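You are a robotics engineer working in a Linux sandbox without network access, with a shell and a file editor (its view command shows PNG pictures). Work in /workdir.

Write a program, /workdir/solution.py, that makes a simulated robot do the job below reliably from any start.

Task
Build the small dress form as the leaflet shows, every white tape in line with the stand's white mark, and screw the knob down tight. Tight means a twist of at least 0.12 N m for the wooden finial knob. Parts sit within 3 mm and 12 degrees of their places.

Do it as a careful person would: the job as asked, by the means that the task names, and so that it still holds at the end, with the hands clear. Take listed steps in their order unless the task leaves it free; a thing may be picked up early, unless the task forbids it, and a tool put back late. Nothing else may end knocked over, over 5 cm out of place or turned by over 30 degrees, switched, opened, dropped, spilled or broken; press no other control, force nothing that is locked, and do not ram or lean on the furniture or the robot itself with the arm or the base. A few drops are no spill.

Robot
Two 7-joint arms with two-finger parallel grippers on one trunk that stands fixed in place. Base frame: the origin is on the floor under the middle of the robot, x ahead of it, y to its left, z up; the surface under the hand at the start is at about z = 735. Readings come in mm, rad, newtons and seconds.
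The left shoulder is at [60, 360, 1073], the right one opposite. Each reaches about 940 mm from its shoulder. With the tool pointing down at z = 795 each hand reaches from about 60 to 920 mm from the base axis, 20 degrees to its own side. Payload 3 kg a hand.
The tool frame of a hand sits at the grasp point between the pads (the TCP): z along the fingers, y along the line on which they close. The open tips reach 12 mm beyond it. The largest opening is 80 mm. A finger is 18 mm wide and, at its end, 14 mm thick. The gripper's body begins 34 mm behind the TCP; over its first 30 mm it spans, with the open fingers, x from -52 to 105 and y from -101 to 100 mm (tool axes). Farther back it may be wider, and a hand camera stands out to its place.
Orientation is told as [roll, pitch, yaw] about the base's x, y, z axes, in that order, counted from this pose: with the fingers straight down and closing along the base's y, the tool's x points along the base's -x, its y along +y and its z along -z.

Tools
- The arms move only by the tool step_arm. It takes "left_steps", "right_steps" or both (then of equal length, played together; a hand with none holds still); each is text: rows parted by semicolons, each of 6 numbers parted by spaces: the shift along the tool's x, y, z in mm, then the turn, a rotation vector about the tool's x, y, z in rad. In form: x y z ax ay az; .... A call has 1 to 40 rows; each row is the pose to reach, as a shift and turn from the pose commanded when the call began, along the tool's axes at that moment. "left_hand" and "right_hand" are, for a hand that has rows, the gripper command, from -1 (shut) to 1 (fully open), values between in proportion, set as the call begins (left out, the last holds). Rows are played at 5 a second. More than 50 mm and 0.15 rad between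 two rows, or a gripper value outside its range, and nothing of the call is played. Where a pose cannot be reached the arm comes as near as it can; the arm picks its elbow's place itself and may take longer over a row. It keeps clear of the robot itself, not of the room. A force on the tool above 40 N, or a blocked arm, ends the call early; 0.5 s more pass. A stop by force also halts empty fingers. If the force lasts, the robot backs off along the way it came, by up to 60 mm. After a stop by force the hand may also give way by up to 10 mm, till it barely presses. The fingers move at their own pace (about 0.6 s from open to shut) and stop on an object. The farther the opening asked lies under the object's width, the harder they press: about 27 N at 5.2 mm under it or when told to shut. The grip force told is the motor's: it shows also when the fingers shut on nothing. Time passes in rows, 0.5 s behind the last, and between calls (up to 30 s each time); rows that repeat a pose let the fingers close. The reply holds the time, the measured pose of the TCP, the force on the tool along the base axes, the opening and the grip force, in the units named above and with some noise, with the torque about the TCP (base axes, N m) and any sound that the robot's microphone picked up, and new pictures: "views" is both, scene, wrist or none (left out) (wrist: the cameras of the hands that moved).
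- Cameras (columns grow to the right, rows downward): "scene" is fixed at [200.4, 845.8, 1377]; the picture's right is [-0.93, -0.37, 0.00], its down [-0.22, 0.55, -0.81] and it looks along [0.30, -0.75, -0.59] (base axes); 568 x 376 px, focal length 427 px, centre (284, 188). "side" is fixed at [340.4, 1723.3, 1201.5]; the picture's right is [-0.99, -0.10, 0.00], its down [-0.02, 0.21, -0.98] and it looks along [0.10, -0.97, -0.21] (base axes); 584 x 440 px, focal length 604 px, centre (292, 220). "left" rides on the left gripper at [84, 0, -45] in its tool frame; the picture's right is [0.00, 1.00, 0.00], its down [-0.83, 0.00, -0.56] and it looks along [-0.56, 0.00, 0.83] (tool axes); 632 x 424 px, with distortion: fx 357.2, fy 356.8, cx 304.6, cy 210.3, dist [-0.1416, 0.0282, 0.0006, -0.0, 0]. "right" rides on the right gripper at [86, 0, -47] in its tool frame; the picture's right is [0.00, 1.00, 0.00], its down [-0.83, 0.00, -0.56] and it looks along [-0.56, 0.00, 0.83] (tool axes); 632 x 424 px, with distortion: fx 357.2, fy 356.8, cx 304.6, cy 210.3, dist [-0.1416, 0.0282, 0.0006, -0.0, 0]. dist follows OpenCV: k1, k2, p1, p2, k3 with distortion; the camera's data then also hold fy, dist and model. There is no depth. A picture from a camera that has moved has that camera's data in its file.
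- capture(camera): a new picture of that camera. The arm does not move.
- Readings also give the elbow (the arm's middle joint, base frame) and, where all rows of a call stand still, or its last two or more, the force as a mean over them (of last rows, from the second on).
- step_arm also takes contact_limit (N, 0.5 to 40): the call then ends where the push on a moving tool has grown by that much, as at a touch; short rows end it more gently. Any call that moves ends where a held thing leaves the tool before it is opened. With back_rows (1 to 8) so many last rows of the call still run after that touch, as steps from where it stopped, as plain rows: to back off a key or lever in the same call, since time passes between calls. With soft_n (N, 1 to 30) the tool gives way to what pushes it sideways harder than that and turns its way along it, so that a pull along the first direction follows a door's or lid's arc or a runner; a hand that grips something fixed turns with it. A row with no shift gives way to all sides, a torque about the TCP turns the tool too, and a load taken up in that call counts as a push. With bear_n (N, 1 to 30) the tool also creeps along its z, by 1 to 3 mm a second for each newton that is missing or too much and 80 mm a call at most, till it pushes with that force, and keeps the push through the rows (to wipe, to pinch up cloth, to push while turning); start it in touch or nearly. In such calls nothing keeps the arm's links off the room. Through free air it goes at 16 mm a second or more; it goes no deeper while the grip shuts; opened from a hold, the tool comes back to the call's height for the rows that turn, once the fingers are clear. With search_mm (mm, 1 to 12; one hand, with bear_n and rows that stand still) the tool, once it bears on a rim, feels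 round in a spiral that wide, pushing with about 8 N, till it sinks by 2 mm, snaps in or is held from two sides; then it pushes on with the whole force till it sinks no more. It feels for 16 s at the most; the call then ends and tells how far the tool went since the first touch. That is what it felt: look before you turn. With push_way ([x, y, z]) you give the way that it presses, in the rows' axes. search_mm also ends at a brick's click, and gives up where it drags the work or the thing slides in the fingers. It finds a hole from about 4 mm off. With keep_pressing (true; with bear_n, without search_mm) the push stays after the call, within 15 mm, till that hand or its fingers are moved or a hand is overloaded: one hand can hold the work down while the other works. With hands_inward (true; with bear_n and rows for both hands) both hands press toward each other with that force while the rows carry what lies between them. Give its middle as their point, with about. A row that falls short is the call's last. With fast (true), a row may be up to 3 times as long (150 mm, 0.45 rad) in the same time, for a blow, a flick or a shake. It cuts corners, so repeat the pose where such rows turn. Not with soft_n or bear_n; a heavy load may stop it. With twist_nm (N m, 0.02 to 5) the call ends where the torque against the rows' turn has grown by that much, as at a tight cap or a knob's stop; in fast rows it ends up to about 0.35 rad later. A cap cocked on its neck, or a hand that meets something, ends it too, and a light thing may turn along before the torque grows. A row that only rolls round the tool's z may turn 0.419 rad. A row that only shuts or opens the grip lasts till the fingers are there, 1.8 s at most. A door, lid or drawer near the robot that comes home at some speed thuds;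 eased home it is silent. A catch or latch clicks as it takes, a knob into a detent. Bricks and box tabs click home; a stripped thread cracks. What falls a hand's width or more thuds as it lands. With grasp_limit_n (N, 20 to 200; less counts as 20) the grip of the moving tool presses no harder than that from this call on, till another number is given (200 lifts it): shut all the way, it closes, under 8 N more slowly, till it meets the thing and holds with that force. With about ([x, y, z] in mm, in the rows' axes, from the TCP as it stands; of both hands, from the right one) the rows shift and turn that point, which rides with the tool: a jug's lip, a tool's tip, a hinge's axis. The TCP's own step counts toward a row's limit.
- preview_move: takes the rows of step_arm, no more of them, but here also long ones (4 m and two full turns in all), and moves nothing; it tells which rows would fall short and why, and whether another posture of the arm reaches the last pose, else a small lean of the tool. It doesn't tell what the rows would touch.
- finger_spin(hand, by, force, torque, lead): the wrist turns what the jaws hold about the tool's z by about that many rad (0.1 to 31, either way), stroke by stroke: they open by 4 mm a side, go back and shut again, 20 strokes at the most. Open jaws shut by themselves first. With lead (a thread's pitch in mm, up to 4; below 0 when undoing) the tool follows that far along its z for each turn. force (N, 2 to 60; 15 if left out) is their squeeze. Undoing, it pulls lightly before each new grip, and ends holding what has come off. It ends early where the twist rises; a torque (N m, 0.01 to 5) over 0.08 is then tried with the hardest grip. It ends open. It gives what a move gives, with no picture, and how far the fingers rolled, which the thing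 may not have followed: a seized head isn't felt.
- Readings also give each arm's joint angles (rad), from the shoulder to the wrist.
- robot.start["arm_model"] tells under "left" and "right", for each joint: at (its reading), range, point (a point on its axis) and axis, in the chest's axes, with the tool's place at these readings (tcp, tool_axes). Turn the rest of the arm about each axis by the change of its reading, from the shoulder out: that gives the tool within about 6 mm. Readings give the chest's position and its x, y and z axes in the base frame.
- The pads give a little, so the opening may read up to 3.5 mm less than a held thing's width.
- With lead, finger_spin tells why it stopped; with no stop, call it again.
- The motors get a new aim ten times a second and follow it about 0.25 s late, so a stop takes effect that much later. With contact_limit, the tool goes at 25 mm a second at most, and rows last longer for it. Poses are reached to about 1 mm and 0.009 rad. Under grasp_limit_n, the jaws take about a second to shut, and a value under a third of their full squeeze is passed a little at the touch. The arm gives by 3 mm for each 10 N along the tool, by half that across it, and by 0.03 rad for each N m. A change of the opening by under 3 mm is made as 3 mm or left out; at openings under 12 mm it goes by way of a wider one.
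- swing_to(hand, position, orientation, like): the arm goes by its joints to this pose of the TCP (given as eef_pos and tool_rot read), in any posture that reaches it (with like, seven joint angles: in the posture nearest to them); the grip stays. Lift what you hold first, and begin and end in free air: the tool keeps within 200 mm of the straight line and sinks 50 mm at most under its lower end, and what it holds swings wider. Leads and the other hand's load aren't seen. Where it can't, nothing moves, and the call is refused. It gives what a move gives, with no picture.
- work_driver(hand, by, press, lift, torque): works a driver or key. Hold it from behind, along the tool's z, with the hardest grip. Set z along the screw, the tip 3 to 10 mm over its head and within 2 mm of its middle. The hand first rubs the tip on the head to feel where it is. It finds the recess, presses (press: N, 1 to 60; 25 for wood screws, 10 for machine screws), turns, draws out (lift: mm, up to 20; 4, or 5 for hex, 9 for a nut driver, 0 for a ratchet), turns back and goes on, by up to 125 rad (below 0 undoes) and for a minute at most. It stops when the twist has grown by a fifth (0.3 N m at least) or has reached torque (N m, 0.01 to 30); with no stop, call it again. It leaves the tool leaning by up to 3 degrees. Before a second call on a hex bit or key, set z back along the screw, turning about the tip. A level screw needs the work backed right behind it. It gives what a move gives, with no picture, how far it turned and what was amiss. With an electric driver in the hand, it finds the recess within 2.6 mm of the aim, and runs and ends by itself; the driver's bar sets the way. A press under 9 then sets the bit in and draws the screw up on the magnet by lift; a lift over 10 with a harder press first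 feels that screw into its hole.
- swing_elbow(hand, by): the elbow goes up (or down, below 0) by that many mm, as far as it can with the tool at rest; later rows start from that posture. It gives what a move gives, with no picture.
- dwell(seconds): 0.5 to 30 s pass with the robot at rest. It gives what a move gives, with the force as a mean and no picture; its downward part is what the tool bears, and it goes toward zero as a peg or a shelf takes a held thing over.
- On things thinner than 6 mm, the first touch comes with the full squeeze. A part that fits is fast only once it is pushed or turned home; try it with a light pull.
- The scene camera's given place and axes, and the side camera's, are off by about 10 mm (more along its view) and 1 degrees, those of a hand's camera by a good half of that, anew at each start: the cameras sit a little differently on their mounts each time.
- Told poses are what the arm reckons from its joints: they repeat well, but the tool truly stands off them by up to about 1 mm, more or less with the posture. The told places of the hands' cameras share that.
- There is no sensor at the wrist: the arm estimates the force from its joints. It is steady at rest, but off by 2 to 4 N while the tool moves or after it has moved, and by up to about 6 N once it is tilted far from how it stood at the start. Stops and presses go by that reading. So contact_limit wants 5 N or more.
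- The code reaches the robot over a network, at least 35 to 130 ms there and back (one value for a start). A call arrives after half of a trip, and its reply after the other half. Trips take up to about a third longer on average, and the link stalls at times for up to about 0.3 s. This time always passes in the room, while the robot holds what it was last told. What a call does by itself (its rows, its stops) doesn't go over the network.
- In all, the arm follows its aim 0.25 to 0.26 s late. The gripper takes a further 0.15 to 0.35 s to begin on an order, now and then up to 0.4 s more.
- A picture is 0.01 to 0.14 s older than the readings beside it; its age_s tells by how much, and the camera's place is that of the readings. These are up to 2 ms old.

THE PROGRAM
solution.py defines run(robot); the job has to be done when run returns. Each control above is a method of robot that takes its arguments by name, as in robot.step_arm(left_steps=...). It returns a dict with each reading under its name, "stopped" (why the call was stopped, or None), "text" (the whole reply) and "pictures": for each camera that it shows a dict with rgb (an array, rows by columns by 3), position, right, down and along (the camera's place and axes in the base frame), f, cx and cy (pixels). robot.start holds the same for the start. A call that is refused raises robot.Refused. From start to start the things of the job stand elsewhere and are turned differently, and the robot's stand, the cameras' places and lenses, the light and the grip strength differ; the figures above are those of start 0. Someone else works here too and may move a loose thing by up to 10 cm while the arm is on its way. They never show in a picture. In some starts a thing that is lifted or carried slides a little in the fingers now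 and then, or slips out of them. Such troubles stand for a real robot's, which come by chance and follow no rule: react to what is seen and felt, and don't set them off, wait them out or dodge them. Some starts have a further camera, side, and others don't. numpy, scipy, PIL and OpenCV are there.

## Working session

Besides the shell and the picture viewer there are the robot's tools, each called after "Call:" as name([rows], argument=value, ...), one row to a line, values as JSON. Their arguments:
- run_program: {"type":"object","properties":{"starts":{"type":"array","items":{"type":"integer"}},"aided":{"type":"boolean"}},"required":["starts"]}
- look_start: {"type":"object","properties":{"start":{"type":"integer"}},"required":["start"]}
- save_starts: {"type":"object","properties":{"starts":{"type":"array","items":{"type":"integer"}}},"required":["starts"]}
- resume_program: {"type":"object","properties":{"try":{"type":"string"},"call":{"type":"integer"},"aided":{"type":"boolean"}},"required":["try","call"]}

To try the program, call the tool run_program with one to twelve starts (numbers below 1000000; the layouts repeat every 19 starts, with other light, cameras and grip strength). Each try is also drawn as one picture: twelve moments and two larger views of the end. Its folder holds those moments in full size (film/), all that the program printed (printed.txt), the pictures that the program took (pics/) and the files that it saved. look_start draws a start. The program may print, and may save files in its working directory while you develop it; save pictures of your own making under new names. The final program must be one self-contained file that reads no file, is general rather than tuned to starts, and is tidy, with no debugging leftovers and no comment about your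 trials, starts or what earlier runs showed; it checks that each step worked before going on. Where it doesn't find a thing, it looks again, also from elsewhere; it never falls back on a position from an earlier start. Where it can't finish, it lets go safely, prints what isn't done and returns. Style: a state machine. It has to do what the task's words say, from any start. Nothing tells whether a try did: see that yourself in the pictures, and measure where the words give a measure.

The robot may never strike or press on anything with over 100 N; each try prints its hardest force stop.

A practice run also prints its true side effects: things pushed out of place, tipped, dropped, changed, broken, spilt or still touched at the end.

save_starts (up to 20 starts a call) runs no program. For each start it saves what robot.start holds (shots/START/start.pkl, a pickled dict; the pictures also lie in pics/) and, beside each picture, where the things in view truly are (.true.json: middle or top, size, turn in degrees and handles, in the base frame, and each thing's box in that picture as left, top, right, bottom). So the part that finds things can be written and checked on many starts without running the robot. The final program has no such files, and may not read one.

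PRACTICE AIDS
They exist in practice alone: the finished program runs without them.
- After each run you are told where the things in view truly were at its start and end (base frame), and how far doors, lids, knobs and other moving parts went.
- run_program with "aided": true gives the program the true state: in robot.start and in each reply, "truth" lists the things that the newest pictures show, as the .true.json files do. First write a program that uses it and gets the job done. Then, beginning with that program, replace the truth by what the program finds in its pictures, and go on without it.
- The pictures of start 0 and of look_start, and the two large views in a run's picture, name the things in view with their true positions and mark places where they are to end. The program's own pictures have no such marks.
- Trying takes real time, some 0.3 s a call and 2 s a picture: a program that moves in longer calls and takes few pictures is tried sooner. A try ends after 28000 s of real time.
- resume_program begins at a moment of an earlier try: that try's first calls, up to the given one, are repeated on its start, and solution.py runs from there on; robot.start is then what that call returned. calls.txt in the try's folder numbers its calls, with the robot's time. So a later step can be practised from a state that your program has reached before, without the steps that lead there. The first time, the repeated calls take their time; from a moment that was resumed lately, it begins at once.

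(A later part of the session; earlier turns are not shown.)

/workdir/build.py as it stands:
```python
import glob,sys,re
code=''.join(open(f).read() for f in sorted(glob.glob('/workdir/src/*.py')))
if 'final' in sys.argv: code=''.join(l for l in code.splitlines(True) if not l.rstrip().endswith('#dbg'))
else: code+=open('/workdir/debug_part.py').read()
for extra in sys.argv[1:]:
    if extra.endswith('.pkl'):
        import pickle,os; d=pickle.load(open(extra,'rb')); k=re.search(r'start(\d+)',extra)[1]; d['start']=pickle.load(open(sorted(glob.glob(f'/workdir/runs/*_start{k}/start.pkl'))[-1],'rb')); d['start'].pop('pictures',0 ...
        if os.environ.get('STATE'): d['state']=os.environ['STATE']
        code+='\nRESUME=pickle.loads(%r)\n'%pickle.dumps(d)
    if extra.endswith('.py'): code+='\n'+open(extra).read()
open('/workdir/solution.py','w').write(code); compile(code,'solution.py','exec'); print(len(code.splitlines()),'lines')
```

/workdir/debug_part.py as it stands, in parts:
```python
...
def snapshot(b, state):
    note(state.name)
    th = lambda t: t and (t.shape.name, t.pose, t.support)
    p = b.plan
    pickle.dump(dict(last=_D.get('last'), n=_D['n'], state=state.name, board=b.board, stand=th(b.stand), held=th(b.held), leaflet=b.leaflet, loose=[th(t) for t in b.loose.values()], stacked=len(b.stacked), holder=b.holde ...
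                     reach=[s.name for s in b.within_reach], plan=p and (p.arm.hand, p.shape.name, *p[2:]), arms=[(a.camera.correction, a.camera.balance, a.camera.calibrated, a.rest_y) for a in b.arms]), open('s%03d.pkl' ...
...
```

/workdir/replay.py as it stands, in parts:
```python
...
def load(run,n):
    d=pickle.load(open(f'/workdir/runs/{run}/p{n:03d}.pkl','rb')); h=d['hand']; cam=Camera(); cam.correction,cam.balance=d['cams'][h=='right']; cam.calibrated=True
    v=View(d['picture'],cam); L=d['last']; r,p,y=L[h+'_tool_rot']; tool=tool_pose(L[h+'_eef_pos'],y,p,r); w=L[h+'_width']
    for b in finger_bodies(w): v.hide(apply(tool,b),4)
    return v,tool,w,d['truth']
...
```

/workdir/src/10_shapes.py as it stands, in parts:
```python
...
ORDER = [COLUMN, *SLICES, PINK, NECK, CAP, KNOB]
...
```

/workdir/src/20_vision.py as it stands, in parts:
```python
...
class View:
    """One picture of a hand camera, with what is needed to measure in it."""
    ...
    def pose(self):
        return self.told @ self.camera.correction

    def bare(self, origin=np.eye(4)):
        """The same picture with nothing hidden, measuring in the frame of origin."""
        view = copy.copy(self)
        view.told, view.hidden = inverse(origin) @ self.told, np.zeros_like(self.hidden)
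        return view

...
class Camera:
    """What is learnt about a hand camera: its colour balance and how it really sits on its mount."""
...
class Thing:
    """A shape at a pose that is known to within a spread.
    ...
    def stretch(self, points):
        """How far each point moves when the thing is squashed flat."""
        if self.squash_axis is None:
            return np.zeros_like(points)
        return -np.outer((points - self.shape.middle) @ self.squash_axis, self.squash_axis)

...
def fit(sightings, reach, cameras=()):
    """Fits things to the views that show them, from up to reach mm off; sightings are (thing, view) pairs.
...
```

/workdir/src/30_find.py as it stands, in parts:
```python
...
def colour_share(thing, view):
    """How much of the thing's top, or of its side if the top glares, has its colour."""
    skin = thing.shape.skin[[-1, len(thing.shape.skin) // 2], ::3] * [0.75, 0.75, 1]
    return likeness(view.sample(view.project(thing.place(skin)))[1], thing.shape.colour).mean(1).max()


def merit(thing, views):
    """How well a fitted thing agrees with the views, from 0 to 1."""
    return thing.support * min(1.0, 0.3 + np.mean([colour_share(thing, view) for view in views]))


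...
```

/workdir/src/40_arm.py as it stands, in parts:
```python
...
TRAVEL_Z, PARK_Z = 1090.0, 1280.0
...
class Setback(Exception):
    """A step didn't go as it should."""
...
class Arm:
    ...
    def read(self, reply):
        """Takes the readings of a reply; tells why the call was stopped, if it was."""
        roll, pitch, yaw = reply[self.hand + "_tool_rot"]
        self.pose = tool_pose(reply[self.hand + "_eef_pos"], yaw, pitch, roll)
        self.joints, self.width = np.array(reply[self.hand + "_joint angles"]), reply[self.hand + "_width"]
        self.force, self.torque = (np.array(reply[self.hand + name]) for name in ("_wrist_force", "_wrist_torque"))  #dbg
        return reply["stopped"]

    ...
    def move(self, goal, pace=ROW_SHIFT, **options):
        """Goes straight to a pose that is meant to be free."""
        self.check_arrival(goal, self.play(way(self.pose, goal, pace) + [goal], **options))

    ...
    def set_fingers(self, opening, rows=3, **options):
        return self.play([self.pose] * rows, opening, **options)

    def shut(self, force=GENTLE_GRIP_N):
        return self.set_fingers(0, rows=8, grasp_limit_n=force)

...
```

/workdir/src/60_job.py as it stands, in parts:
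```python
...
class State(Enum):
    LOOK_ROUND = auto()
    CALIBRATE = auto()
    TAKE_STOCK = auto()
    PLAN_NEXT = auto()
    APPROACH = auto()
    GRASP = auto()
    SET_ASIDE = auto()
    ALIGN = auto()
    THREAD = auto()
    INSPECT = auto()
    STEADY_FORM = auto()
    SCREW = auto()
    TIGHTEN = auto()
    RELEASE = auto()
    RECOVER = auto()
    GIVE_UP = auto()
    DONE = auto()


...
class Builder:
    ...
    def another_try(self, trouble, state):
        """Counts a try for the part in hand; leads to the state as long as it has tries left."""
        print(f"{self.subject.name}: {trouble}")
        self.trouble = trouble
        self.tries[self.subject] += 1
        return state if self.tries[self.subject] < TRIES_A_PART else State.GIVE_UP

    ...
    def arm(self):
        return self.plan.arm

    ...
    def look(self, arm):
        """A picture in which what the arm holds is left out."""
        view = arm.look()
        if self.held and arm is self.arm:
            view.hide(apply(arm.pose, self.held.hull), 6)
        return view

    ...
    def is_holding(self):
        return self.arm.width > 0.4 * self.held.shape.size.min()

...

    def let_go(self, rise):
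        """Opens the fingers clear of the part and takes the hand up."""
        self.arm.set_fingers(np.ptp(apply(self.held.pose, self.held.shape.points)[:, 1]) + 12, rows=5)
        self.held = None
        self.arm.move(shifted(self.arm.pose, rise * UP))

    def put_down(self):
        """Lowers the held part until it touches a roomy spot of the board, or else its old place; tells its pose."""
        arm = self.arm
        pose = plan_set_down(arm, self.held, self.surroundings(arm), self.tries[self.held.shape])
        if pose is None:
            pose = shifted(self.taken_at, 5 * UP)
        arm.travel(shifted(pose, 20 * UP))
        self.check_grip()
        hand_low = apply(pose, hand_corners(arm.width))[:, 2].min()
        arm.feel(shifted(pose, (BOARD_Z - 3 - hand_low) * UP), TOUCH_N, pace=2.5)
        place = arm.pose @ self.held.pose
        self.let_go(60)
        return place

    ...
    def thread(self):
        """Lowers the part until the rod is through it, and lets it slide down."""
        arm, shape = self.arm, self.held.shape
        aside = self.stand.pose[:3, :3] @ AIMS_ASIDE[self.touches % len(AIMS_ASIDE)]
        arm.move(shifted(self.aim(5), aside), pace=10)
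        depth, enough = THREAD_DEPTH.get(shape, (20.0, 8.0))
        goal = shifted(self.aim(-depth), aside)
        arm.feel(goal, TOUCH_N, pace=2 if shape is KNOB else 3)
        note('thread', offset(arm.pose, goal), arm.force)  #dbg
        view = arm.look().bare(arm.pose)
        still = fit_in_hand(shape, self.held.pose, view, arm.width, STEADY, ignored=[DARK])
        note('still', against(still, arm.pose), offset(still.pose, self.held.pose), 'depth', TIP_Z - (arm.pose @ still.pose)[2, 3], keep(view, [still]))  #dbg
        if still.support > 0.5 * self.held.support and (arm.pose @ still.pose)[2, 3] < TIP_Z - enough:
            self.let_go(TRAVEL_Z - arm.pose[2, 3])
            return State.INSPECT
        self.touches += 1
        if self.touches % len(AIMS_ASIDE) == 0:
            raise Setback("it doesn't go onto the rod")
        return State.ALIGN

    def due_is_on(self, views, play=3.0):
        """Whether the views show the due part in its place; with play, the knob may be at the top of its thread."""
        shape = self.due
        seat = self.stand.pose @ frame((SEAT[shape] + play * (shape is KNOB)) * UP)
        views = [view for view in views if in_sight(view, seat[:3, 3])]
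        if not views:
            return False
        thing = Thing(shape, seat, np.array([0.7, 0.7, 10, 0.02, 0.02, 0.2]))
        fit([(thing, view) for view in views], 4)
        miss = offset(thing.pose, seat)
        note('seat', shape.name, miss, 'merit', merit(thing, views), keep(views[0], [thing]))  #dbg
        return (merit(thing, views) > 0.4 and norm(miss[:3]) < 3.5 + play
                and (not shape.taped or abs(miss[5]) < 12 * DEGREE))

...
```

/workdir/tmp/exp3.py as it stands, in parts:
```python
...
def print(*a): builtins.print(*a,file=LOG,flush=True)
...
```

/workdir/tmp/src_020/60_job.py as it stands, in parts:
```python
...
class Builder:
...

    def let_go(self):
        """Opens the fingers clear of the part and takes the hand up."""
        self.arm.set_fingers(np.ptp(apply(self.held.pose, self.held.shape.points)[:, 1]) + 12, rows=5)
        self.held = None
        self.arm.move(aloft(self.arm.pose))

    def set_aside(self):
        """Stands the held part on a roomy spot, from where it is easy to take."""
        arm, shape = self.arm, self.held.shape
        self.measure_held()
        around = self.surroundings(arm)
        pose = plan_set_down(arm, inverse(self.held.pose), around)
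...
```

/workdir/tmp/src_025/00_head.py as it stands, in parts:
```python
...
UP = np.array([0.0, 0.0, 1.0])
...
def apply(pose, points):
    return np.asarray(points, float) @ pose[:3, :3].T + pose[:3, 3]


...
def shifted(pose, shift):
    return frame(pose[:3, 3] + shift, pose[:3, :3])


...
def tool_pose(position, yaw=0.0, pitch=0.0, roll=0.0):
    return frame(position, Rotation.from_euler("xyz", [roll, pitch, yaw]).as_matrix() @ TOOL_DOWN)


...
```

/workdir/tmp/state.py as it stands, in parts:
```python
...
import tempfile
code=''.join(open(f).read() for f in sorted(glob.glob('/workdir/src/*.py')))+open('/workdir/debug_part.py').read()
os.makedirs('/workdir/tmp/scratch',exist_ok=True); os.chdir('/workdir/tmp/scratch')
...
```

```bash
cd /workdir && cat src/50_plan.py; ls runs | tail -30; ls runs/041_start130 | head -100 | tr '\n' ' '; sed -n 195,225p runs/041_start130/calls.txt | cut -c1-200
```

```text
# ---------------------------------------------------------------- planning

Plan = namedtuple("Plan", "arm shape grip opening direct")
Hold = namedtuple("Hold", "arm grip")
PALM = [box((-52, 40), (-101, 101), (-130, -34)), box((40, 105), (-28, 28), (-110, -34))]
GRIP_HEIGHT = {COLUMN: 31.0, KNOB: 19.0}
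WALL_GAP = 175.0
OUTWARD_YAW = 80 * DEGREE
STRETCHED_ELBOW = 0.52
PITCHES = (0, 14, 28, 40, 54, -16)
WAIST_Z = SEAT[SLICES[3]] + 10
STROKE = 150 * DEGREE


class Surroundings:
    """What an arm has to keep clear of: balls (x, y, z, radius), the table and the wall on the right."""

    def __init__(self, board, obstacles):
        self.board, self.obstacles = board, np.concatenate(obstacles)
        self.wall_y = board[1, 3] - BOARD_SIZE[1] / 2 - WALL_GAP

    def height(self, points):
        """How far the lowest of the points is over the board or the table."""
        return (points[:, 2] - np.where(beyond(self.board, points[:, :2]) < 25, BOARD_Z, TABLE_Z)).min()

    def hand_room(self, pose, opening):
        """The least room round the hand, beyond what it needs."""
        near = self.obstacles[norm(self.obstacles[:, :3] - pose[:3, 3]) < 260 + self.obstacles[:, 3]]
        local, room = apply(inverse(pose), near[:, :3]), 50.0
        for bodies, needed in ((PALM, 4), (finger_bodies(opening), 1.5)):
            for body in bodies:
                gaps = np.maximum(body.min(0) - local, local - body.max(0)).max(1) - near[:, 3]
                room = gaps.min(initial=room + needed) - needed
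        palm = apply(pose, np.concatenate(PALM))
        return min(room, 3 * (self.height(palm) - 3), palm[:, 1].min() - self.wall_y)

    def link_room(self, links):
        gaps = norm(links[:, None, :3] - self.obstacles[:, :3]) - self.obstacles[:, 3] - links[:, 3:]
        return min(gaps.min(), (links[:, 1] - links[:, 3]).min() - self.wall_y,
                   (links[:, 2] - links[:, 3]).min() - BOARD_Z)

    def rehearse(self, arm, trips, opening):
        """How awkward it is to make these trips, each a list of poses, in turn; infinite if it can't be done."""
        chain, start, joints, room, slack = arm.chain, arm.pose, arm.joints, 50.0, 1.0
        for goals in trips:
            for joints, pose in chain.journey(joints, start, goals):
                links, tool = chain.links(joints)
                room = min(room, self.hand_room(tool, opening), self.link_room(links))
                slack = min(slack, np.abs(joints[:, None] - chain.limits).min(), 0.6 * (joints[3] - STRETCHED_ELBOW))
                if room < 0 or slack < 0.06 or (pose is not None and norm(offset(tool, pose) / REACHED) > 1):
                    return np.inf
            start = goals[-1]
        return crowding(room) + 3 * ramp(slack, 0.45, 0.0) ** 2


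def crowding(room):
    return 3 * ramp(room, 25, 0) ** 2


def downhill(thing):
    """The thing with its x axis pointing down its slope, if it is round and so has no front."""
    if thing.shape.taped or tilt_of(thing.pose) < 2 * DEGREE:
        return thing
    spin = np.arctan2(-thing.pose[2, 1], -thing.pose[2, 0])
    return Thing(thing.shape, thing.pose @ upright((0, 0, 0), spin), thing.spread)


def grip_at(shape, spin, pitch, back=0):
    """The tool's pose in the shape's frame that holds it, and the shape's width between the pads."""
    grip = tool_pose((0, shape.middle[1], GRIP_HEIGHT.get(shape, 13.5)), spin * DEGREE)
    grip = grip @ frame((-back, 0, 0), turn([0, pitch * DEGREE, 0]))
    return grip, np.ptp(apply(inverse(grip), shape.points)[:, 1])


def grips(thing, direct):
    """Grips on a thing, each with an opening and a cost.

    Direct ones let the part go onto the rod in the camera's sight; the others only serve to move it aside,
    or to stand it up as far as the hand can pitch.
    """
    shape, tilt = thing.shape, tilt_of(thing.pose) / DEGREE
    options = []
    if not is_toppled(thing):
        spins = (0, 180) if shape.taped and direct else range(0, 360, 30)
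        pitches = PITCHES if not direct else (0,) if shape is KNOB else (0, 14)
        backs = (0,) if not shape.taped else (6,) if direct else (0, 12, -12)
        for spin, pitch, back in itertools.product(spins, pitches, backs):
            slant = shape.taped * (abs(np.sin(spin * DEGREE)) + 4 * (spin % 90 > 0))
            if not (back and spin % 180):
                options.append((*grip_at(shape, spin, pitch, back), abs(pitch) / 14 + abs(back) / 4 + slant))
    elif not direct:
        for spin, pitch in itertools.product((0, 180), PITCHES):
            pitch += tilt if spin else -tilt
            options.append((*grip_at(shape, spin, pitch), max(0, pitch - 50, -25 - pitch) / 3))
    return [(grip, width + play, cost + (play < 12))
            for (grip, width, cost), play in itertools.product(options, (12, 6)) if width + play <= 80]


def clear_of_table(thing, grip, opening, surroundings):
    """The tool's pose for a grip, raised until the fingertips clear the table, and by how much."""
    pose, up = thing.pose @ grip, UP if is_toppled(thing) else thing.pose[:3, 2]
    tips = apply(pose, np.concatenate(list(finger_bodies(opening))))
    rise = max(0.0, 1.5 - surroundings.height(tips))
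    return shifted(pose, rise * up / max(up[2], 0.5)), rise


def over_rod(arm, shape, grip, stand, gap):
    """The tool's pose that holds a part upright and in line with the stand, its foot gap mm over the rod."""
    yaw = yaw_of(stand.pose) if shape.taped else -arm.side * OUTWARD_YAW - yaw_of(grip @ frame(axes=TOOL_DOWN))
    return upright([*stand.pose[:2, 3], TIP_Z + gap], yaw) @ grip


def plan_pick(thing, stand, surroundings, direct, failed):
    """The least awkward way to take a thing, and with direct to bring it over the rod; None if there is none."""
    options = []
    for arm, around in surroundings.items():
        stretch = ramp(norm(thing.pose[:2, 3] - arm.chain.shoulder[:2]), 450, 850)
        for grip, opening, cost in grips(thing, direct):
            pose, rise = clear_of_table(thing, grip, opening, around)
            room = around.hand_room(pose, opening)
            tried = sum(arm is other and norm(offset(pose, earlier) / [20, 20, 20, 0.2, 0.2, 0.4]) < 1
                        for other, earlier in failed)
            if room > 0 and rise < 7:
                options.append((cost + stretch + rise / 2 + 4 * tried, crowding(room), pose,
                                Plan(arm, thing.shape, grip, opening, direct)))
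    best, lowest = None, np.inf
    for cost, at_least, pose, plan in sorted(options, key=lambda option: option[0] + option[1]):
        if cost + at_least >= lowest:
            break
        then = over_rod(plan.arm, thing.shape, plan.grip, stand, 20) if direct else plan.arm.rest
        cost += surroundings[plan.arm].rehearse(plan.arm, [[pose], [then]], plan.opening)
        if cost < lowest:
            best, lowest = plan, cost
    return best


def hand_corners(opening):
    return np.concatenate([*PALM, *finger_bodies(opening)])


def standing_grip(held, opening):
    """The tool's pose just over a spot for the held part, which is as nearly upright as the hand's bulk allows."""
    for back in np.linspace(0, np.arctan2(held.pose[0, 2], -held.pose[2, 2]), 50):
        grip = inverse(held.pose) @ frame(axes=turn([0, -back, 0]))
        if apply(grip, np.concatenate(PALM))[:, 2].min() > apply(grip, held.hull)[:, 2].min() + 4:
            break
    return shifted(grip, (5 - apply(grip, np.r_[held.hull, hand_corners(opening)])[:, 2].min()) * UP)


def plan_set_down(arm, held, surroundings, tries):
    """The tool's pose that holds the part just over a roomy spot of the board; None if there is none."""
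    opening = min(arm.width + 25, 80)
    grip = standing_grip(held, opening)
    spots = apply(surroundings.board, box(range(-120, 121, 30), range(-380, 381, 20), (0,)))
    x, y, z, radius = surroundings.obstacles.T
    gaps = np.hypot(spots[:, :1] - x, spots[:, 1:2] - y) - radius - 80 * ((z > BOARD_Z + 70) & (z < TRAVEL_Z))
    room = gaps[:, z < TRAVEL_Z].min(1)
    worth = np.minimum(room, 100) - np.abs(norm(spots[:, :2] - arm.chain.shoulder[:2]) - 520) / 5
    best, lowest = None, np.inf
    for index, yaw in itertools.product(np.argsort(-worth)[tries:60:4], (-80, -30, -130, 20)):
        if room[index] > 50 and lowest > 3:
            pose = upright(spots[index], arm.side * yaw * DEGREE - yaw_of(grip @ frame(axes=TOOL_DOWN))) @ grip
            cost = surroundings.rehearse(arm, [[pose]], opening)
            best, lowest = (pose, cost) if cost < lowest else (best, lowest)
    return best


def way_to_waist(pose, short=0):
    """The poses by which a hand comes to the form's waist: high up, beside the form, and round the waist."""
    beside = pose @ frame((0, 0, -90))
    return [at_height(beside, TRAVEL_Z + 50), beside, pose @ frame((0, 0, -short))]


def over_knob(arm, knob, yaw, rise):
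    """The tool's pose rise mm over its grip on the knob, turned by yaw from the middle of a stroke."""
    return tool_pose(knob[:3, 3] + (GRIP_HEIGHT[KNOB] + rise) * UP, yaw - arm.side * OUTWARD_YAW)


def rehearse_hold(hold, stand, surroundings):
    """How awkward it is for one arm to take the form's waist and for the other to turn the knob meanwhile."""
    holder, goals = hold.arm, way_to_waist(stand.pose @ hold.grip, 20)
    cost = surroundings[holder].rehearse(holder, [goals], 80)
    if cost == np.inf:
        return cost
    joints, _ = list(holder.chain.journey(holder.joints, holder.pose, goals))[-1]
    turner, around = next((arm, around) for arm, around in surroundings.items() if arm is not holder)
    around = Surroundings(around.board, [around.obstacles, holder.chain.links(joints)[0]])
    knob = stand.pose @ frame(SEAT[KNOB] * UP)
    return cost + around.rehearse(turner, [[over_knob(turner, knob, yaw, 25) for yaw in (-STROKE / 2, STROKE / 2)]], 80)


def plan_hold(stand, surroundings, failed):
    """The least awkward way to hold the form by its waist from the side; None if there is none.

    The pads are best put on its flanks: on its front and back they may shove the thin slice askew.
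    """
    options = []
    for arm, spin, skew in itertools.product(surroundings, range(0, 360, 90), (0, 12, -12)):
        on_flanks = spin % 180 > 0
        grip = tool_pose((0, 0, WAIST_Z), (spin + skew) * DEGREE, 89 * DEGREE) @ frame((0, 0, -4 if on_flanks else -14))
        pose = stand.pose @ grip
        tried = sum(arm is other and norm(offset(pose, earlier)[3:]) < 0.1 for other, earlier in failed)
        options.append((1 + arm.side * pose[1, 2] + 6 * (not on_flanks) + abs(skew) / 5 + 4 * tried, Hold(arm, grip)))
    best, lowest = None, np.inf
    for cost, hold in sorted(options, key=lambda option: option[0]):
        if cost < lowest:
            cost += rehearse_hold(hold, stand, surroundings)
            best, lowest = (hold, cost) if cost < lowest else (best, lowest)
    return best

035_start110
036_start111
036_start112
036_start113
036_start114
037_start115
037_start116
037_start117
037_start118
037_start119
037_start120
037_start121
037_start122
038_start116
039_start113
039_start114
039_start123
039_start124
040_start113
040_start125
041_start126
041_start127
041_start128
041_start129
041_start130
041_start131
041_start132
041_start133
042_start130
043_start130
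calls.txt film film.png k050_column.jpg k054_greenslice.jpg k057_greenslice.jpg k065_greenslice.jpg k070_yellowslice.jpg k092_column.jpg k095_yellowslice.jpg k098_yellowslice.jpg k105_yellowslice.jpg k110_column.jpg k113_column.jpg k118_column.jpg k118_stand.jpg k121_column.jpg k125_column.jpg k128_purpleslice.jpg k131_purpleslice.jpg k136_purpleslice.jpg k136_stand.jpg k139_purpleslice.jpg k143_purpleslice.jpg k146_blueslice.jpg k149_blueslice.jpg k154_blueslice.jpg k154_stand.jpg k157_blueslice.jpg k161_blueslice.jpg k164_tealslice.jpg k167_tealslice.jpg k172_stand.jpg k172_tealslice.jpg k175_tealslice.jpg k179_tealslice.jpg k182_greenslice.jpg k185_greenslice.jpg k190_greenslice.jpg k190_stand.jpg k193_greenslice.jpg k197_greenslice.jpg k200_yellowslice.jpg k203_yellowslice.jpg k208_stand.jpg k208_yellowslice.jpg k211_yellowslice.jpg k215_yellowslice.jpg k236_yellowslice.jpg k254_yellowslice.jpg k269_yellowslice.jpg log.txt p006.pkl p008.pkl p010.pkl p012.pkl p015.pkl p017.pkl p019.pkl p021.pkl p027.pkl p031.pkl p035.pkl p040.pkl p044.pkl p048.pkl p054.pkl p057.pkl p065.pkl p070.pkl p076.pkl p078.pkl p080.pkl p082.pkl p085.pkl p087.pkl p089.pkl p091.pkl p095.pkl p098.pkl p105.pkl p110.pkl p113.pkl p118.pkl p121.pkl p124.pkl p128.pkl p131.pkl p136.pkl p139.pkl p142.pkl p146.pkl p149.pkl p154.pkl p157.pkl p160.pkl p164.pkl p167.pkl p172.pkl p175.pkl 195 373.8 s step_arm
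196 373.9 s capture
197 377.9 s swing_to
198 379.9 s swing_to
199 382.1 s step_arm
200 382.2 s capture
201 383.2 s step_arm
202 385.4 s step_arm
203 385.4 s capture
204 388.2 s step_arm
205 390.6 s step_arm
206 393.8 s swing_to
207 395.7 s step_arm
208 395.8 s capture
209 397.0 s step_arm
210 399.4 s step_arm
211 399.5 s capture
212 401.5 s step_arm
213 402.8 s step_arm
214 402.9 s capture
215 405.1 s swing_to
216 406.7 s step_arm
217 408.3 s step_arm
218 409.1 s swing_to
219 413.1 s swing_to
220 413.1 s capture
221 415.6 s swing_to
222 415.6 s capture
223 417.1 s swing_to
224 417.2 s capture
225 419.2 s swing_to
```

```bash
cd /workdir && grep -n "" runs/041_start130/log.txt | sed -n '/ 200 /,+22p' | cut -c1-220 | head -60; cat runs/042_start130/printed.txt | head -40; cat runs/043_start130/printed.txt | head -40; grep -A14 -E "^21[0-4] " runs/041_start130/texts.txt | cut -c1-260 | grep -v -E "joint|elbow|chest" | head -80
```

```text
42: 51  121  200 swing 0.03 [-0.5 -0.2 0.4 0.0 -0.2 0.3]
43: 51  121  200 PLAN_NEXT
44: 51  121  204 plan left green slice False 74.80 [529.5 70.9 754.4 0.0 -0.0 -100.3]
45: 51  121  204 APPROACH
46: 52  124  205 swing 0.06 [-0.4 -0.4 -0.4 0.0 0.2 0.0]
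47: 54  126  208 seen green slice [529.4 69.9 751.0] yaw -10 tilt 0 s0.98 ERR [0.4 -1.1 0.0] -0.1 T0 merit 0.98 k054_greenslice.jpg
48: 56  130  209 GRASP
49: 57  130  210 between 0.99 [-0.5 0.2 -0.3 0.1 0.2 0.1] k057_greenslice.jpg
50: 58  133  212 width 49.20 [-0.9 0.0 1.0]
51: 59  135  214 SET_ASIDE
52: 60  137  215 swing 0.01 [-0.1 0.1 0.0 0.0 -0.2 -0.1]
53: 62  142  219    ! step_arm stopped in row 12 (left hand): the force on the tool changed by as much as was asked; the commanded pose now lies on the row's line, as far along as the tool got []
54: 65  145  223 seen green slice [534.6 270.3 751.0] yaw 10 tilt 0 s0.97 ERR [0.6 -0.7 0.0] -0.1 T0 merit 0.97 k065_greenslice.jpg
55: 67  150  225 swing 0.01 [0.4 0.1 0.3 0.1 0.2 -0.1]
56: 67  150  225 PLAN_NEXT
57: 67  150  229 plan right yellow slice False 77.40 [341.3 -455.3 751.1 7.5 20.5 -44.9]
58: 67  150  229 APPROACH
59: 68  155  231 swing 0.01 [-0.4 -0.1 0.2 0.2 -0.1 0.0]
60: 70  157  234 seen yellow slice [337.3 -451.0 751.0] yaw 29 tilt 0 s0.03 ERR [-7.7 56.0 6.0] -12.6 T0 merit 0.01 k070_yellowslice.jpg
61: 70  157  234 RECOVER
62: 73  163  237 LOOK_ROUND
63: 74  166  238 swing 0.03 [-0.1 0.3 -0.2 -0.0 0.1 0.0]
64: 75  170  240 swing 0.17 [-0.0 -0.2 0.1 0.0 0.1 -0.3]
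open 60 | slice [525.0, -24.0, 990.0] 5 stand [525.0, -31.0, 870.0] 1 w 60.1 f [-0.1 -0.4  0.7] tcp [519.1 -30.1 996.5]
open 70 | slice [526.0, -20.0, 990.0] 7 stand [525.0, -29.0, 871.0] 2 w 69.6 f [ 0.1 -0.4  0.3] tcp [519.  -30.4 996.4]
open 80 | slice [527.0, -15.0, 991.0] 8 stand [525.0, -26.0, 871.0] 3 w 79.2 f [ 0.  -0.2 -0.3] tcp [518.9 -30.4 996.8]
up | slice [527.0, -15.0, 1085.0] 16 stand [524.0, -34.0, 869.0] 0 w 79.5 f [-1.1 -1.7 -1.1] tcp [ 518.8  -30.  1086.8]
start | slice [525.0, -23.0, 990.0] 5 stand [525.0, -31.0, 870.0] 1 w 60.1 t 402
shut | slice [524.0, -31.0, 990.0] 6 stand [524.0, -34.0, 869.0] 0 w 45.5 t 404
open | slice [525.0, -27.0, 990.0] 7 stand [524.0, -33.0, 869.0] 1 w 54.1 t 406
shut | slice [524.0, -31.0, 990.0] 7 stand [524.0, -34.0, 869.0] 0 w 45.2 t 409
open | slice [524.0, -28.0, 991.0] 9 stand [524.0, -33.0, 869.0] 0 w 54.1 t 411
shut | slice [523.0, -35.0, 991.0] 6 stand [524.0, -34.0, 869.0] 0 w 37.0 t 414
open | slice [524.0, -31.0, 889.0] 0 stand [524.0, -34.0, 869.0] 0 w 54.1 t 416
210 step_arm {'right_steps': '9 rows, last  -0.47393 -0.15259 24.81885 -0.00309 0.00334 0.00480', 'contact_limit': 8} 
 time: 399.4
left_eef_pos: [450.0, 480.2, 1280.3]
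left_tool_rot: [0.002, 0.003, -1.568]
left_wrist_force: [-1.3, 0.3, -0.4]
left_wrist_torque: [0.07, -0.24, -0.06]
left_width: 54.1
left_gripper_force: 0.1
right_eef_pos: [519.5, -30.3, 997.2]
right_tool_rot: [0.002, 0.003, 2.965]
right_wrist_force: [-0.1, 0.8, 0.7]
right_wrist_torque: [-0.14, 0.02, 0.13]
right_width: 36.3
--
211 capture {'camera': 'right'} 
 taken
212 step_arm {'right_steps': '5 rows, last  0.00000 0.00000 0.00000 0.00000 0.00000 0.00000', 'right_hand': 0.5074536677434529} 
 time: 401.5
left_eef_pos: [449.9, 480.3, 1280.2]
left_tool_rot: [0.002, 0.003, -1.568]
left_wrist_force: [-1.2, 0.3, -0.3]
left_mean force: [-1.33, 0.2, -0.25]
left_wrist_torque: [0.03, -0.21, -0.05]
left_width: 54.1
left_gripper_force: 0.1
right_eef_pos: [518.8, -30.2, 996.5]
right_tool_rot: [0.002, 0.003, 2.965]
right_wrist_force: [0.1, -0.5, 0.8]
right_mean force: [0.06, -0.05, 0.97]
--
213 step_arm {'right_steps': '4 rows, last  0.27840 0.18560 -92.79940 0.00000 0.00000 0.00000'} 
 time: 402.8
left_eef_pos: [449.9, 480.2, 1280.3]
left_tool_rot: [0.002, 0.003, -1.568]
left_wrist_force: [-1.5, 0.3, -0.6]
left_wrist_torque: [-0.08, -0.1, -0.16]
left_width: 54.1
left_gripper_force: 0.0
right_eef_pos: [518.4, -30.0, 1090.1]
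right_tool_rot: [0.002, 0.003, 2.965]
right_wrist_force: [0.5, -1.0, -0.9]
right_wrist_torque: [0.14, 0.18, -0.05]
right_width: 60.4
--
214 capture {'camera': 'right'} 
 taken
215 swing_to {'hand': 'right', 'position': [450.0, -450.0, 1280.0], 'orientation': [0.0, 0.0, 1.5707963267948963], 'like': '..'} 
 time: 405.1
left_eef_pos: [450.1, 480.1, 1280.2]
left_tool_rot: [0.002, 0.003, -1.568]
left_wrist_force: [-0.9, -0.3, 0.0]
left_wrist_torque: [0.02, -0.2, -0.06]
left_width: 54.1
left_gripper_force: 0.1
right_eef_pos: [450.1, -450.8, 1280.5]
right_tool_rot: [0.0, 0.0, 1.569]
right_wrist_force: [0.9, -0.8, -1.4]
```

View /workdir/runs/041_start130/k215_yellowslice.jpg

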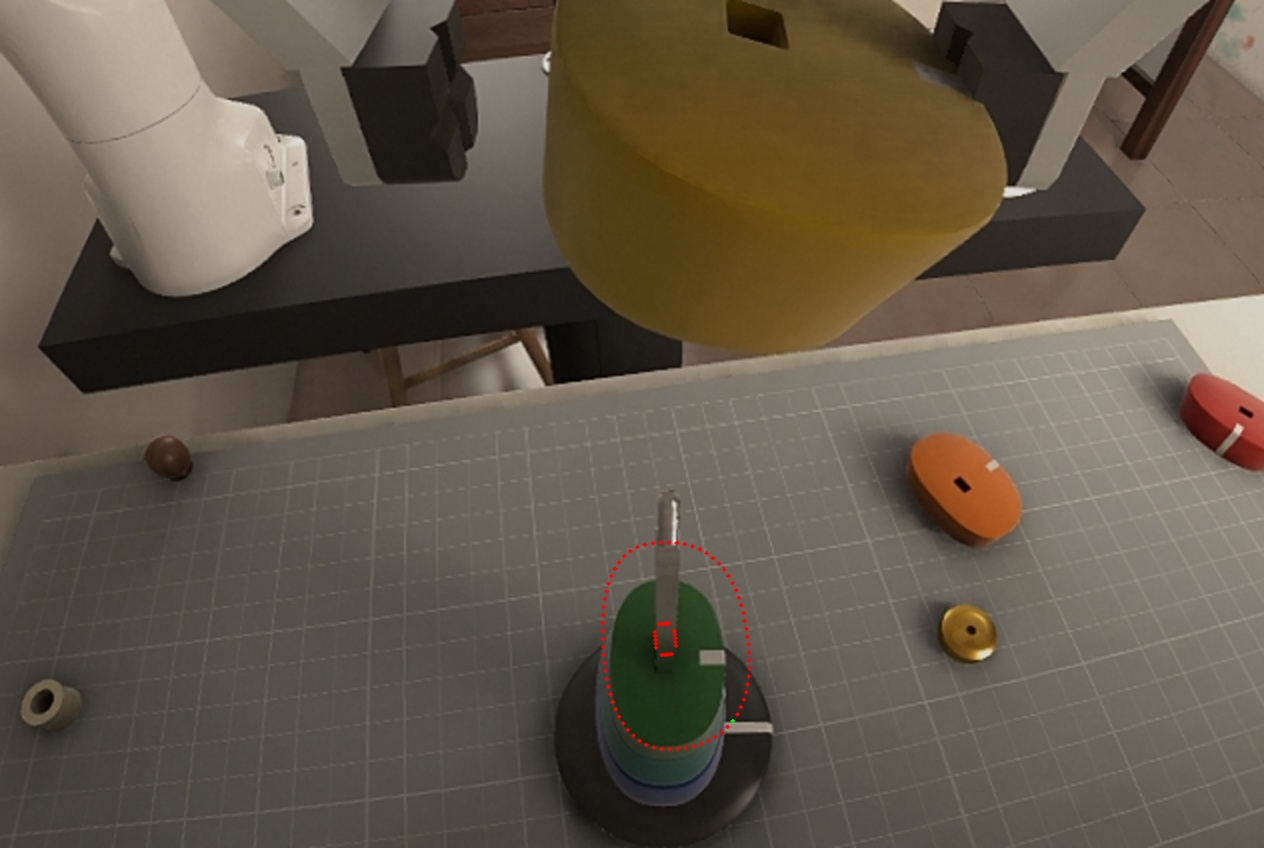

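View /workdir/runs/041_start130/k211_yellowslice.jpg

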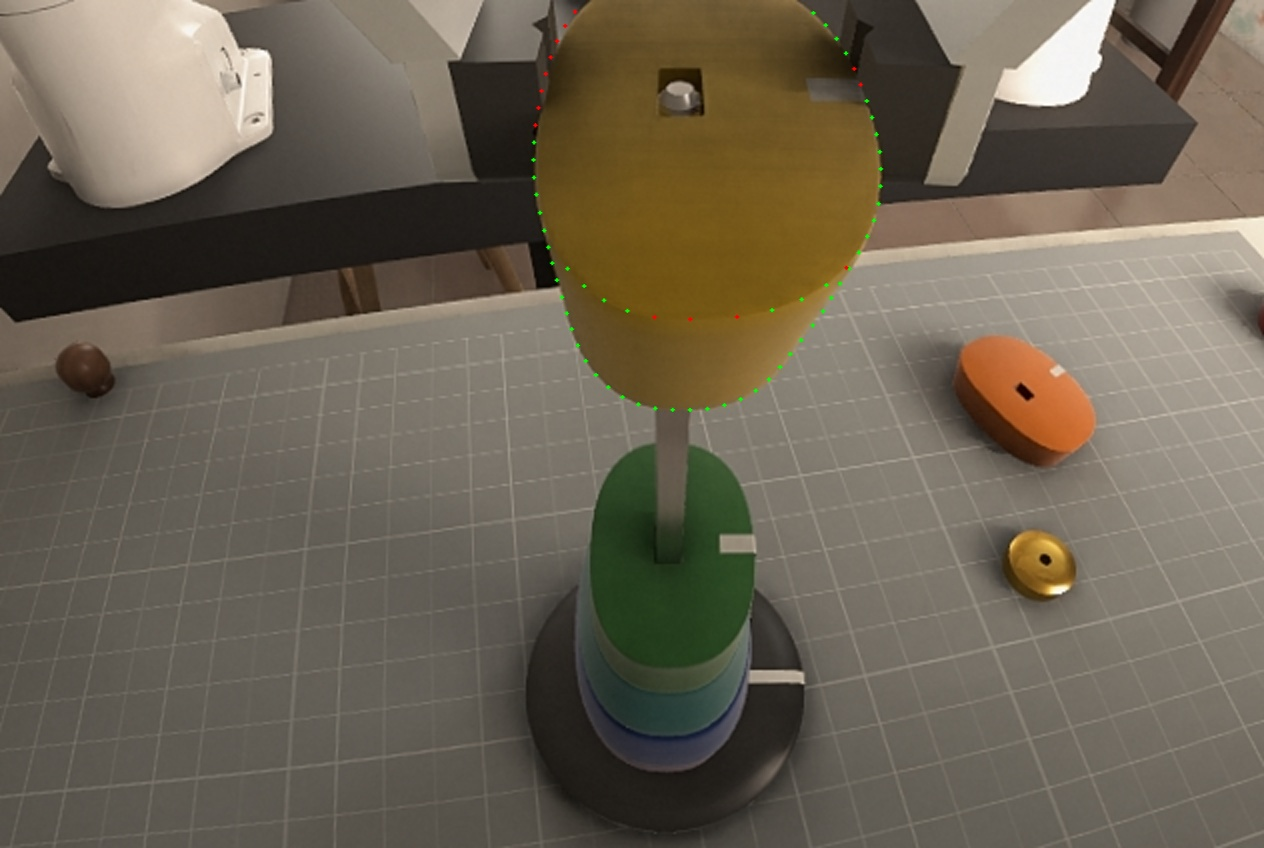

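```bash
cd /workdir/tmp && cat state.py; cat > t_cling.py <<'EOF'
import sys,glob,pickle,os
exec(''.join(open(f).read() for f in sorted(glob.glob('/workdir/src/*.py'))).replace('#dbg','#dbg'))
note=lambda *a:None
SH={s.name:s for s in ORDER}
from collections import defaultdict
res=defaultdict(list)
for run in sorted(sum((glob.glob('/workdir/runs/'+p) for p in sys.argv[1:]),[])):
    states=[pickle.load(open(f,'rb')) for f in sorted(glob.glob(run+'/s[0-9]*.pkl'))]
    for a,b in zip(states,states[1:]):
        if a['state']=='THREAD' and b['state']=='INSPECT' and SH[a['held'][0]].soft:
            out=[]
            for n in (b['n']-2,b['n']+1):
                p=pickle.load(open(run+'/p%03d.pkl'%n,'rb')); hand=p['hand']; cam=Camera(); cam.correction,cam.balance=p['cams'][hand=='right']
                r,pi,y=p['last'][hand+'_tool_rot']; pose=tool_pose(p['last'][hand+'_eef_pos'],y,pi,r)
                view=View(p['picture'],cam).bare(pose)
                held=Thing(SH[a['held'][0]],a['held'][1],np.array([3,8,3,0.15,0.15,0.15]))
                c=colour_share(held,view); fit([(held,view)],8)
                out+=[c,merit(held,[view])]
            res[a['held'][0]].append(out+[run[-12:]])
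for k,v in res.items():
    a=np.array([x[:4] for x in v])
    print(k,len(v),'held colour min %.2f merit min %.2f | gone colour top'%(a[:,0].min(),a[:,1].min()),np.sort(a[:,2])[-4:].round(2),'merit top',np.sort(a[:,3])[-4:].round(2))
EOF
export OMP_NUM_THREADS=1 OPENBLAS_NUM_THREADS=1; timeout 500 python t_cling.py '041*' '037*' '036*' '040*' '039*' '03[0-4]*'
```

```text
import sys; sys.path.insert(0,'/workdir')
import os; os.chdir('/workdir')
from dev import *
import tempfile
code=''.join(open(f).read() for f in sorted(glob.glob('/workdir/src/*.py')))+open('/workdir/debug_part.py').read()
os.makedirs('/workdir/tmp/scratch',exist_ok=True); os.chdir('/workdir/tmp/scratch')
exec(compile(code,'src','exec'),globals())
def note(*a): print(*map(_f,a))
class R: Refused=KeyError
def builder(run,n):
    d=pickle.load(open(f'/workdir/runs/{run}/s{n:03d}.pkl','rb')); r=R(); r.start=pickle.load(open(f'/workdir/runs/{run}/start.pkl','rb'))
    b=Builder(r); restore(b,d)
    for a in b.arms: a.read(d['last']); a.park=lambda:None
    for t in r.start.get('truth',[]): _D['truth'][t['name']]=t
    return b
def view_of(b,run,n):
    d=pickle.load(open(f'/workdir/runs/{run}/p{n:03d}.pkl','rb')); a=b.arms[d['hand']=='right']; a.read(d['last'])
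    v=View(d['picture'],a.camera)
    for body in finger_bodies(a.width): v.hide(apply(a.pose,body),4)
    for t in d['truth'] or []: _D['truth'][t['name']]=t
    return v
def pics(run,a,b): return [n for n in range(a,b+1) if os.path.exists(f'/workdir/runs/{run}/p{n:03d}.pkl')]
def why(b,sh,direct):
    th=b.loose[sh]
    for arm in b.arms:
        around=b.surroundings(arm,[sh])
        for grip,op,cost in grips(th,direct):
            pose,rise=clear_of_table(th,grip,op,around); room=around.hand_room(pose,op); w='room %.0f rise %.0f'%(room,rise)
            if room>0 and rise<7:
                w='ok'; chain=arm.chain
                for joints,p in chain.journey(arm.joints,arm.pose,[pose]):
                    links,tool=chain.links(joints); h=around.hand_room(tool,op); l=around.link_room(links); sl=np.abs(joints[:,None]-chain.limits).min(1)
                    if h<0 or l<0 or sl.min()<.06 or joints[3]<.51 or (p is not None and norm(offset(tool,p)/REACHED)>1):
                        w='hand %.0f link %.0f slack j%d %.2f miss %s at %s'%(h,l,sl.argmin()+1,sl.min(),p is not None and norm(offset(tool,p)/REACHED).round(1),tool[:3,3].round()); break
            print(arm.hand,Rotation.from_matrix(pose[:3,:3]@TOOL_DOWN).as_euler('xyz',True).round(),op.round(),w)
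purple slice 40 held colour min 0.94 merit min 0.23 | gone colour top [0.06 0.06 0.06 0.06] merit top [0.06 0.06 0.06 0.07]
blue slice 40 held colour min 0.88 merit min 0.21 | gone colour top [0.   0.06 0.06 0.06] merit top [0.05 0.05 0.05 0.05]
teal slice 40 held colour min 0.75 merit min 0.23 | gone colour top [0.   0.02 0.06 0.06] merit top [0.07 0.07 0.08 0.09]
green slice 40 held colour min 0.88 merit min 0.26 | gone colour top [0.   0.   0.06 0.06] merit top [0.06 0.07 0.07 0.09]
yellow slice 40 held colour min 0.88 merit min 0.21 | gone colour top [0.03 0.04 0.06 0.87] merit top [0.06 0.06 0.07 0.31]
orange slice 39 held colour min 0.94 merit min 0.25 | gone colour top [0.2  0.22 0.22 0.33] merit top [0.09 0.1  0.11 0.12]
red slice 39 held colour min 0.94 merit min 0.20 | gone colour top [0.06 0.08 0.09 0.16] merit top [0.08 0.11 0.12 0.13]
pink slice 39 held colour min 0.66 merit min 0.13 | gone colour top [0.21 0.23 0.3  0.31] merit top [0.09 0.09 0.1  0.11]
neck 39 held colour min 0.90 merit min 0.33 | gone colour top [0.81 0.82 0.89 0.92] merit top [0.25 0.31 0.34 0.35]
```

```bash
cd /workdir && python - <<'EOF'
p='src/60_job.py'; s=open(p).read()
old=s[s.index('    def let_go(self, rise):'):s.index('    def put_down(self):')]
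new='''    def open_clear(self):
        self.arm.set_fingers(np.ptp(apply(self.held.pose, self.held.shape.points)[:, 1]) + 12, rows=5)

    def clings(self):
        """Whether a felt slice hangs on an open finger. Where it looks so, the fingers shut to find out and keep it."""
        if not self.held.shape.taped or colour_share(self.held, self.arm.look().bare(self.arm.pose)) < 0.5:
            return False
        self.arm.shut()
        note('clings', self.arm.width)  #dbg
        if self.is_holding():
            return True
        self.open_clear()
        return False

    def withdraw(self, rise):
        """Takes the open hand up, away from the part."""
        self.arm.move(shifted(self.arm.pose, rise * UP))
        if self.clings():
            raise Setback("it clings to a finger")
        self.held = None

'''
s=s.replace(old,new)
s=s.replace('''        self.let_go(60)
''','''        self.open_clear()
        self.withdraw(60)
''')
s=s.replace('''            self.let_go(TRAVEL_Z - arm.pose[2, 3])
            return State.INSPECT
''','''            return State.LET_GO
''')
s=s.replace('''"""Lowers the part until the rod is through it, and lets it slide down."""''','''"""Lowers the part until the rod is through it."""''')
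s=s.replace('''    THREAD = auto()
''','''    THREAD = auto()
    LET_GO = auto()
''')
s=s.replace('''    def due_is_on(self, views''','''    def let_go(self):
        """Lets the part slide down the rod; one that clings is squeezed and let go again."""
        self.open_clear()
        for _ in range(6):
            if not self.clings():
                break
            self.open_clear()
        self.withdraw(TRAVEL_Z - self.arm.pose[2, 3])
        return State.INSPECT

    def due_is_on(self, views''')
open(p,'w').write(s)
EOF
cat > tmp/x_two.py <<'EOF'
def experiment(b):
    state=State.THREAD
    while len(b.stacked)<7 and state is not State.DONE:
        snapshot(b,state)
        try: state=getattr(b,state.name.lower())()
        except Exception as e:
            import traceback; traceback.print_exc(); state=b.another_try(str(e),State.RECOVER)
EOF
python build.py runs/041_start130/s208.pkl tmp/x_two.py
```

```text
1946 lines
```

Call:
resume_program(try="041_start130", call=208, aided=true)

```text
start 130: the program ran to its end; ended at 482 s after 55 calls; force stops 0; side effects: none; picture: runs/044_start130/film.png
truly, at the start (base frame, mm): iron dress form stand middle [524.0, -34.0, 869.0], turned 171.0 degrees; turned column middle [327.0, -192.0, 761.0], turned 156.0 degrees; purple felt slice middle [435.0, -245.0, 751.0], turned -119.0 degrees; blue felt slice middle [573.0, 409.0, 751.0], turned -35.0 degrees; teal felt slice middle [343.0, -71.0, 751.0], turned 124.0 degrees; green felt slice middle [529.0, 71.0, 751.0], turned -10.0 degrees; yellow felt slice middle [343.0, -454.0, 750.0], turned 43.0 degrees; orange felt slice middle [416.0, 177.0, 751.0], turned -159.0 degrees; red felt slice middle [406.0, 406.0, 751.0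], turned 36.0 degrees; pink felt slice middle [633.0, -343.0, 752.0], turned -28.0 degrees; cream felt neck middle [467.0, -379.0, 749.0], turned -72.0 degrees; brass neck cap middle [504.0, 145.0, 746.0], turned 14.0 degrees; wooden finial knob middle [308.0, -332.0, 756.0], turned -155.0 degrees; dress form leaflet middle [805.0, 114.0, 868.0], turned -91.0 degrees; dress form project board middle [475.0, -10.0, 738.0], turned -90.0 degrees
truly, at the end (base frame, mm): iron dress form stand middle [524.0, -34.0, 869.0], turned 171.0 degrees; turned column middle [524.0, -34.0, 779.0], turned 98.0 degrees; purple felt slice middle [523.0, -35.0, 809.0], turned 170.0 degrees; blue felt slice middle [524.0, -35.0, 829.0], turned 171.0 degrees; teal felt slice middle [524.0, -35.0, 849.0], turned 171.0 degrees; green felt slice middle [524.0, -33.0, 869.0], turned 170.0 degrees; yellow felt slice middle [524.0, -30.0, 889.0], turned 172.0 degrees; orange felt slice middle [525.0, -29.0, 909.0], turned 172.0 degrees; red felt slice middle [406.0, 406.0, 751.0], turned 36.0 degrees; pink felt slice middle [633.0, -343.0, 752.0], turned -28.0 degrees; cream felt neck middle [467.0, -379.0, 749.0], turned -72.0 degrees; brass neck cap middle [504.0, 145.0, 746.0], turned 14.0 degrees; wooden finial knob middle [308.0, -332.0, 756.0], turned -155.0 degrees
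yellow slice: on the stand
Traceback (most recent call last):
  File "solution.py", line 1944, in experiment
    try: state=getattr(b,state.name.lower())()
               ~~~~~~~~~~~~~~~~~~~~~~~~~~~~~^^
  File "solution.py", line 1689, in let_go
    if not self.clings():
           ~~~~~~~~~~~^^
  File "solution.py", line 1596, in clings
    if not self.held.shape.taped or colour_share(self.held, self.arm.look().bare(self.arm.pose)) < 0.5:
                                    ~~~~~~~~~~~~^^^^^^^^^^^^^^^^^^^^^^^^^^^^^^^^^^^^^^^^^^^^^^^^
  File "solution.py", line 689, in colour_share
    return likeness(view.sample(view.project(thing.place(skin)))[1], thing.shape.colour).mean(1).max()
                                             ~~~~~~~~~~~^^^^^^
  File "solution.py", line 411, in place
    return apply(self.pose, points + self.squash * self.stretch(points))
                            ~~~~~~~^~~~~~~~~~~~~~~~~~~~~~~~~~~~~~~~~~~~
ValueError: operands could not be broadcast together with shapes (2,16,3) (32,3) 
orange slice: operands could not be broadcast together with shapes (2,16,3) (32,3) 
orange slice: on the stand
```

```bash
cd /workdir && head -12 runs/044_start130/log.txt | cut -c1-200; sed -i 's|        return -np.outer((points - self.shape.middle) @ self.squash_axis, self.squash_axis)|        return (self.shape.middle - points) @ np.outer(self.squash_axis, self.squash_axis)|' src/20_vision.py && grep -n "np.outer(self.squash_axis" src/20_vision.py && sed -i 's/len(b.stacked)<7 and //' tmp/x_two.py && python build.py runs/041_start130/s208.pkl tmp/x_two.py
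```

```text
208  396  261 THREAD
210  399  264 thread [-0.7 -0.0 -1.1 -0.1 -0.1 -0.1] [-0.7 1.0 0.5]
211  399  265 still yellow slice [522.8 -30.7 985.5] yaw 170 tilt 0 s0.97 ERR [-1.2 -0.7 -0.5] -0.2 T1 [-0.3 -0.5 0.4 0.1 -0.2 0.6] depth 21.50 k211_yellowslice.jpg
211  399  265 LET_GO
214  404  272 clings 45.90
217  409  280 clings 36.60
221  413  285 INSPECT
223  415  287 swing 0.03 [-0.1 -0.7 0.1 -0.1 -0.1 -0.2]
223  415  287 seat yellow slice [0.1 -0.2 0.1 0.2 0.0 0.3] merit 0.85 k223_yellowslice.jpg
223  415  287 PLAN_NEXT
223  415  287 plan left orange slice True 65.10 [422.4 178.9 754.5 0.0 0.0 20.6]
223  415  287 APPROACH
157:        return (self.shape.middle - points) @ np.outer(self.squash_axis, self.squash_axis)
1946 lines
```

Call:
resume_program(try="041_start130", call=208, aided=true)

```text
start 130: the program ran to its end; ended at 1009 s after 340 calls; force stops 0; side effects: none; picture: runs/045_start130/film.png
truly, at the start (base frame, mm): iron dress form stand middle [524.0, -34.0, 869.0], turned 171.0 degrees; turned column middle [327.0, -192.0, 761.0], turned 156.0 degrees; purple felt slice middle [435.0, -245.0, 751.0], turned -119.0 degrees; blue felt slice middle [573.0, 409.0, 751.0], turned -35.0 degrees; teal felt slice middle [343.0, -71.0, 751.0], turned 124.0 degrees; green felt slice middle [529.0, 71.0, 751.0], turned -10.0 degrees; yellow felt slice middle [343.0, -454.0, 750.0], turned 43.0 degrees; orange felt slice middle [416.0, 177.0, 751.0], turned -159.0 degrees; red felt slice middle [406.0, 406.0, 751.0], turned 36.0 degrees; pink felt slice middle [633.0, -343.0, 752.0], turned -28.0 degrees; cream felt neck middle [467.0, -379.0, 749.0], turned -72.0 degrees; brass neck cap middle [504.0, 145.0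, 746.0], turned 14.0 degrees; wooden finial knob middle [308.0, -332.0, 756.0], turned -155.0 degrees; dress form leaflet middle [805.0, 114.0, 868.0], turned -91.0 degrees; dress form project board middle [475.0, -10.0, 738.0], turned -90.0 degrees
truly, at the end (base frame, mm): iron dress form stand middle [523.0, -34.0, 869.0], turned 168.0 degrees; turned column middle [523.0, -34.0, 779.0], turned 95.0 degrees; purple felt slice middle [522.0, -35.0, 809.0], turned 168.0 degrees; blue felt slice middle [523.0, -35.0, 829.0], turned 168.0 degrees; teal felt slice middle [522.0, -35.0, 849.0], turned 168.0 degrees; green felt slice middle [523.0, -33.0, 869.0], turned 169.0 degrees; yellow felt slice middle [524.0, -30.0, 889.0], turned 169.0 degrees; orange felt slice middle [524.0, -29.0, 909.0], turned 170.0 degrees; red felt slice middle [524.0, -29.0, 929.0], turned 169.0 degrees; pink felt slice middle [523.0, -32.0, 950.0], turned 169.0 degrees; cream felt neck middle [523.0, -33.0, 969.0], turned -115.0 degrees; brass neck cap middle [523.0, -34.0, 982.0], turned -98.0 degrees; wooden finial knob middle [523.0, -34.0, 1003.0], turned -141.0 degrees
yellow slice: on the stand
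orange slice: on the stand
Traceback (most recent call last):
  File "solution.py", line 1944, in experiment
    try: state=getattr(b,state.name.lower())()
               ~~~~~~~~~~~~~~~~~~~~~~~~~~~~~^^
  File "solution.py", line 1520, in plan_next
    raise Setback("there is no room to take it")
<run_path>.Setback: there is no room to take it
red slice: there is no room to take it
Traceback (most recent call last):
  File "solution.py", line 1944, in experiment
    try: state=getattr(b,state.name.lower())()
               ~~~~~~~~~~~~~~~~~~~~~~~~~~~~~^^
  File "solution.py", line 1520, in plan_next
    raise Setback("there is no room to take it")
<run_path>.Setback: there is no room to take it
red slice: there is no room to take it
Traceback (most recent call last):
  File "solution.py", line 1944, in experiment
    try: state=getattr(b,state.name.lower())()
               ~~~~~~~~~~~~~~~~~~~~~~~~~~~~~^^
  File "solution.py", line 1520, in plan_next
    raise Setback("there is no room to take it")
<run_path>.Setback: there is no room to take it
red slice: there is no room to take it
red slice: on the stand
pink slice: on the stand
neck: on the stand
neck cap: on the stand
knob: on the stand
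knob: tight
The dress form is built.
```

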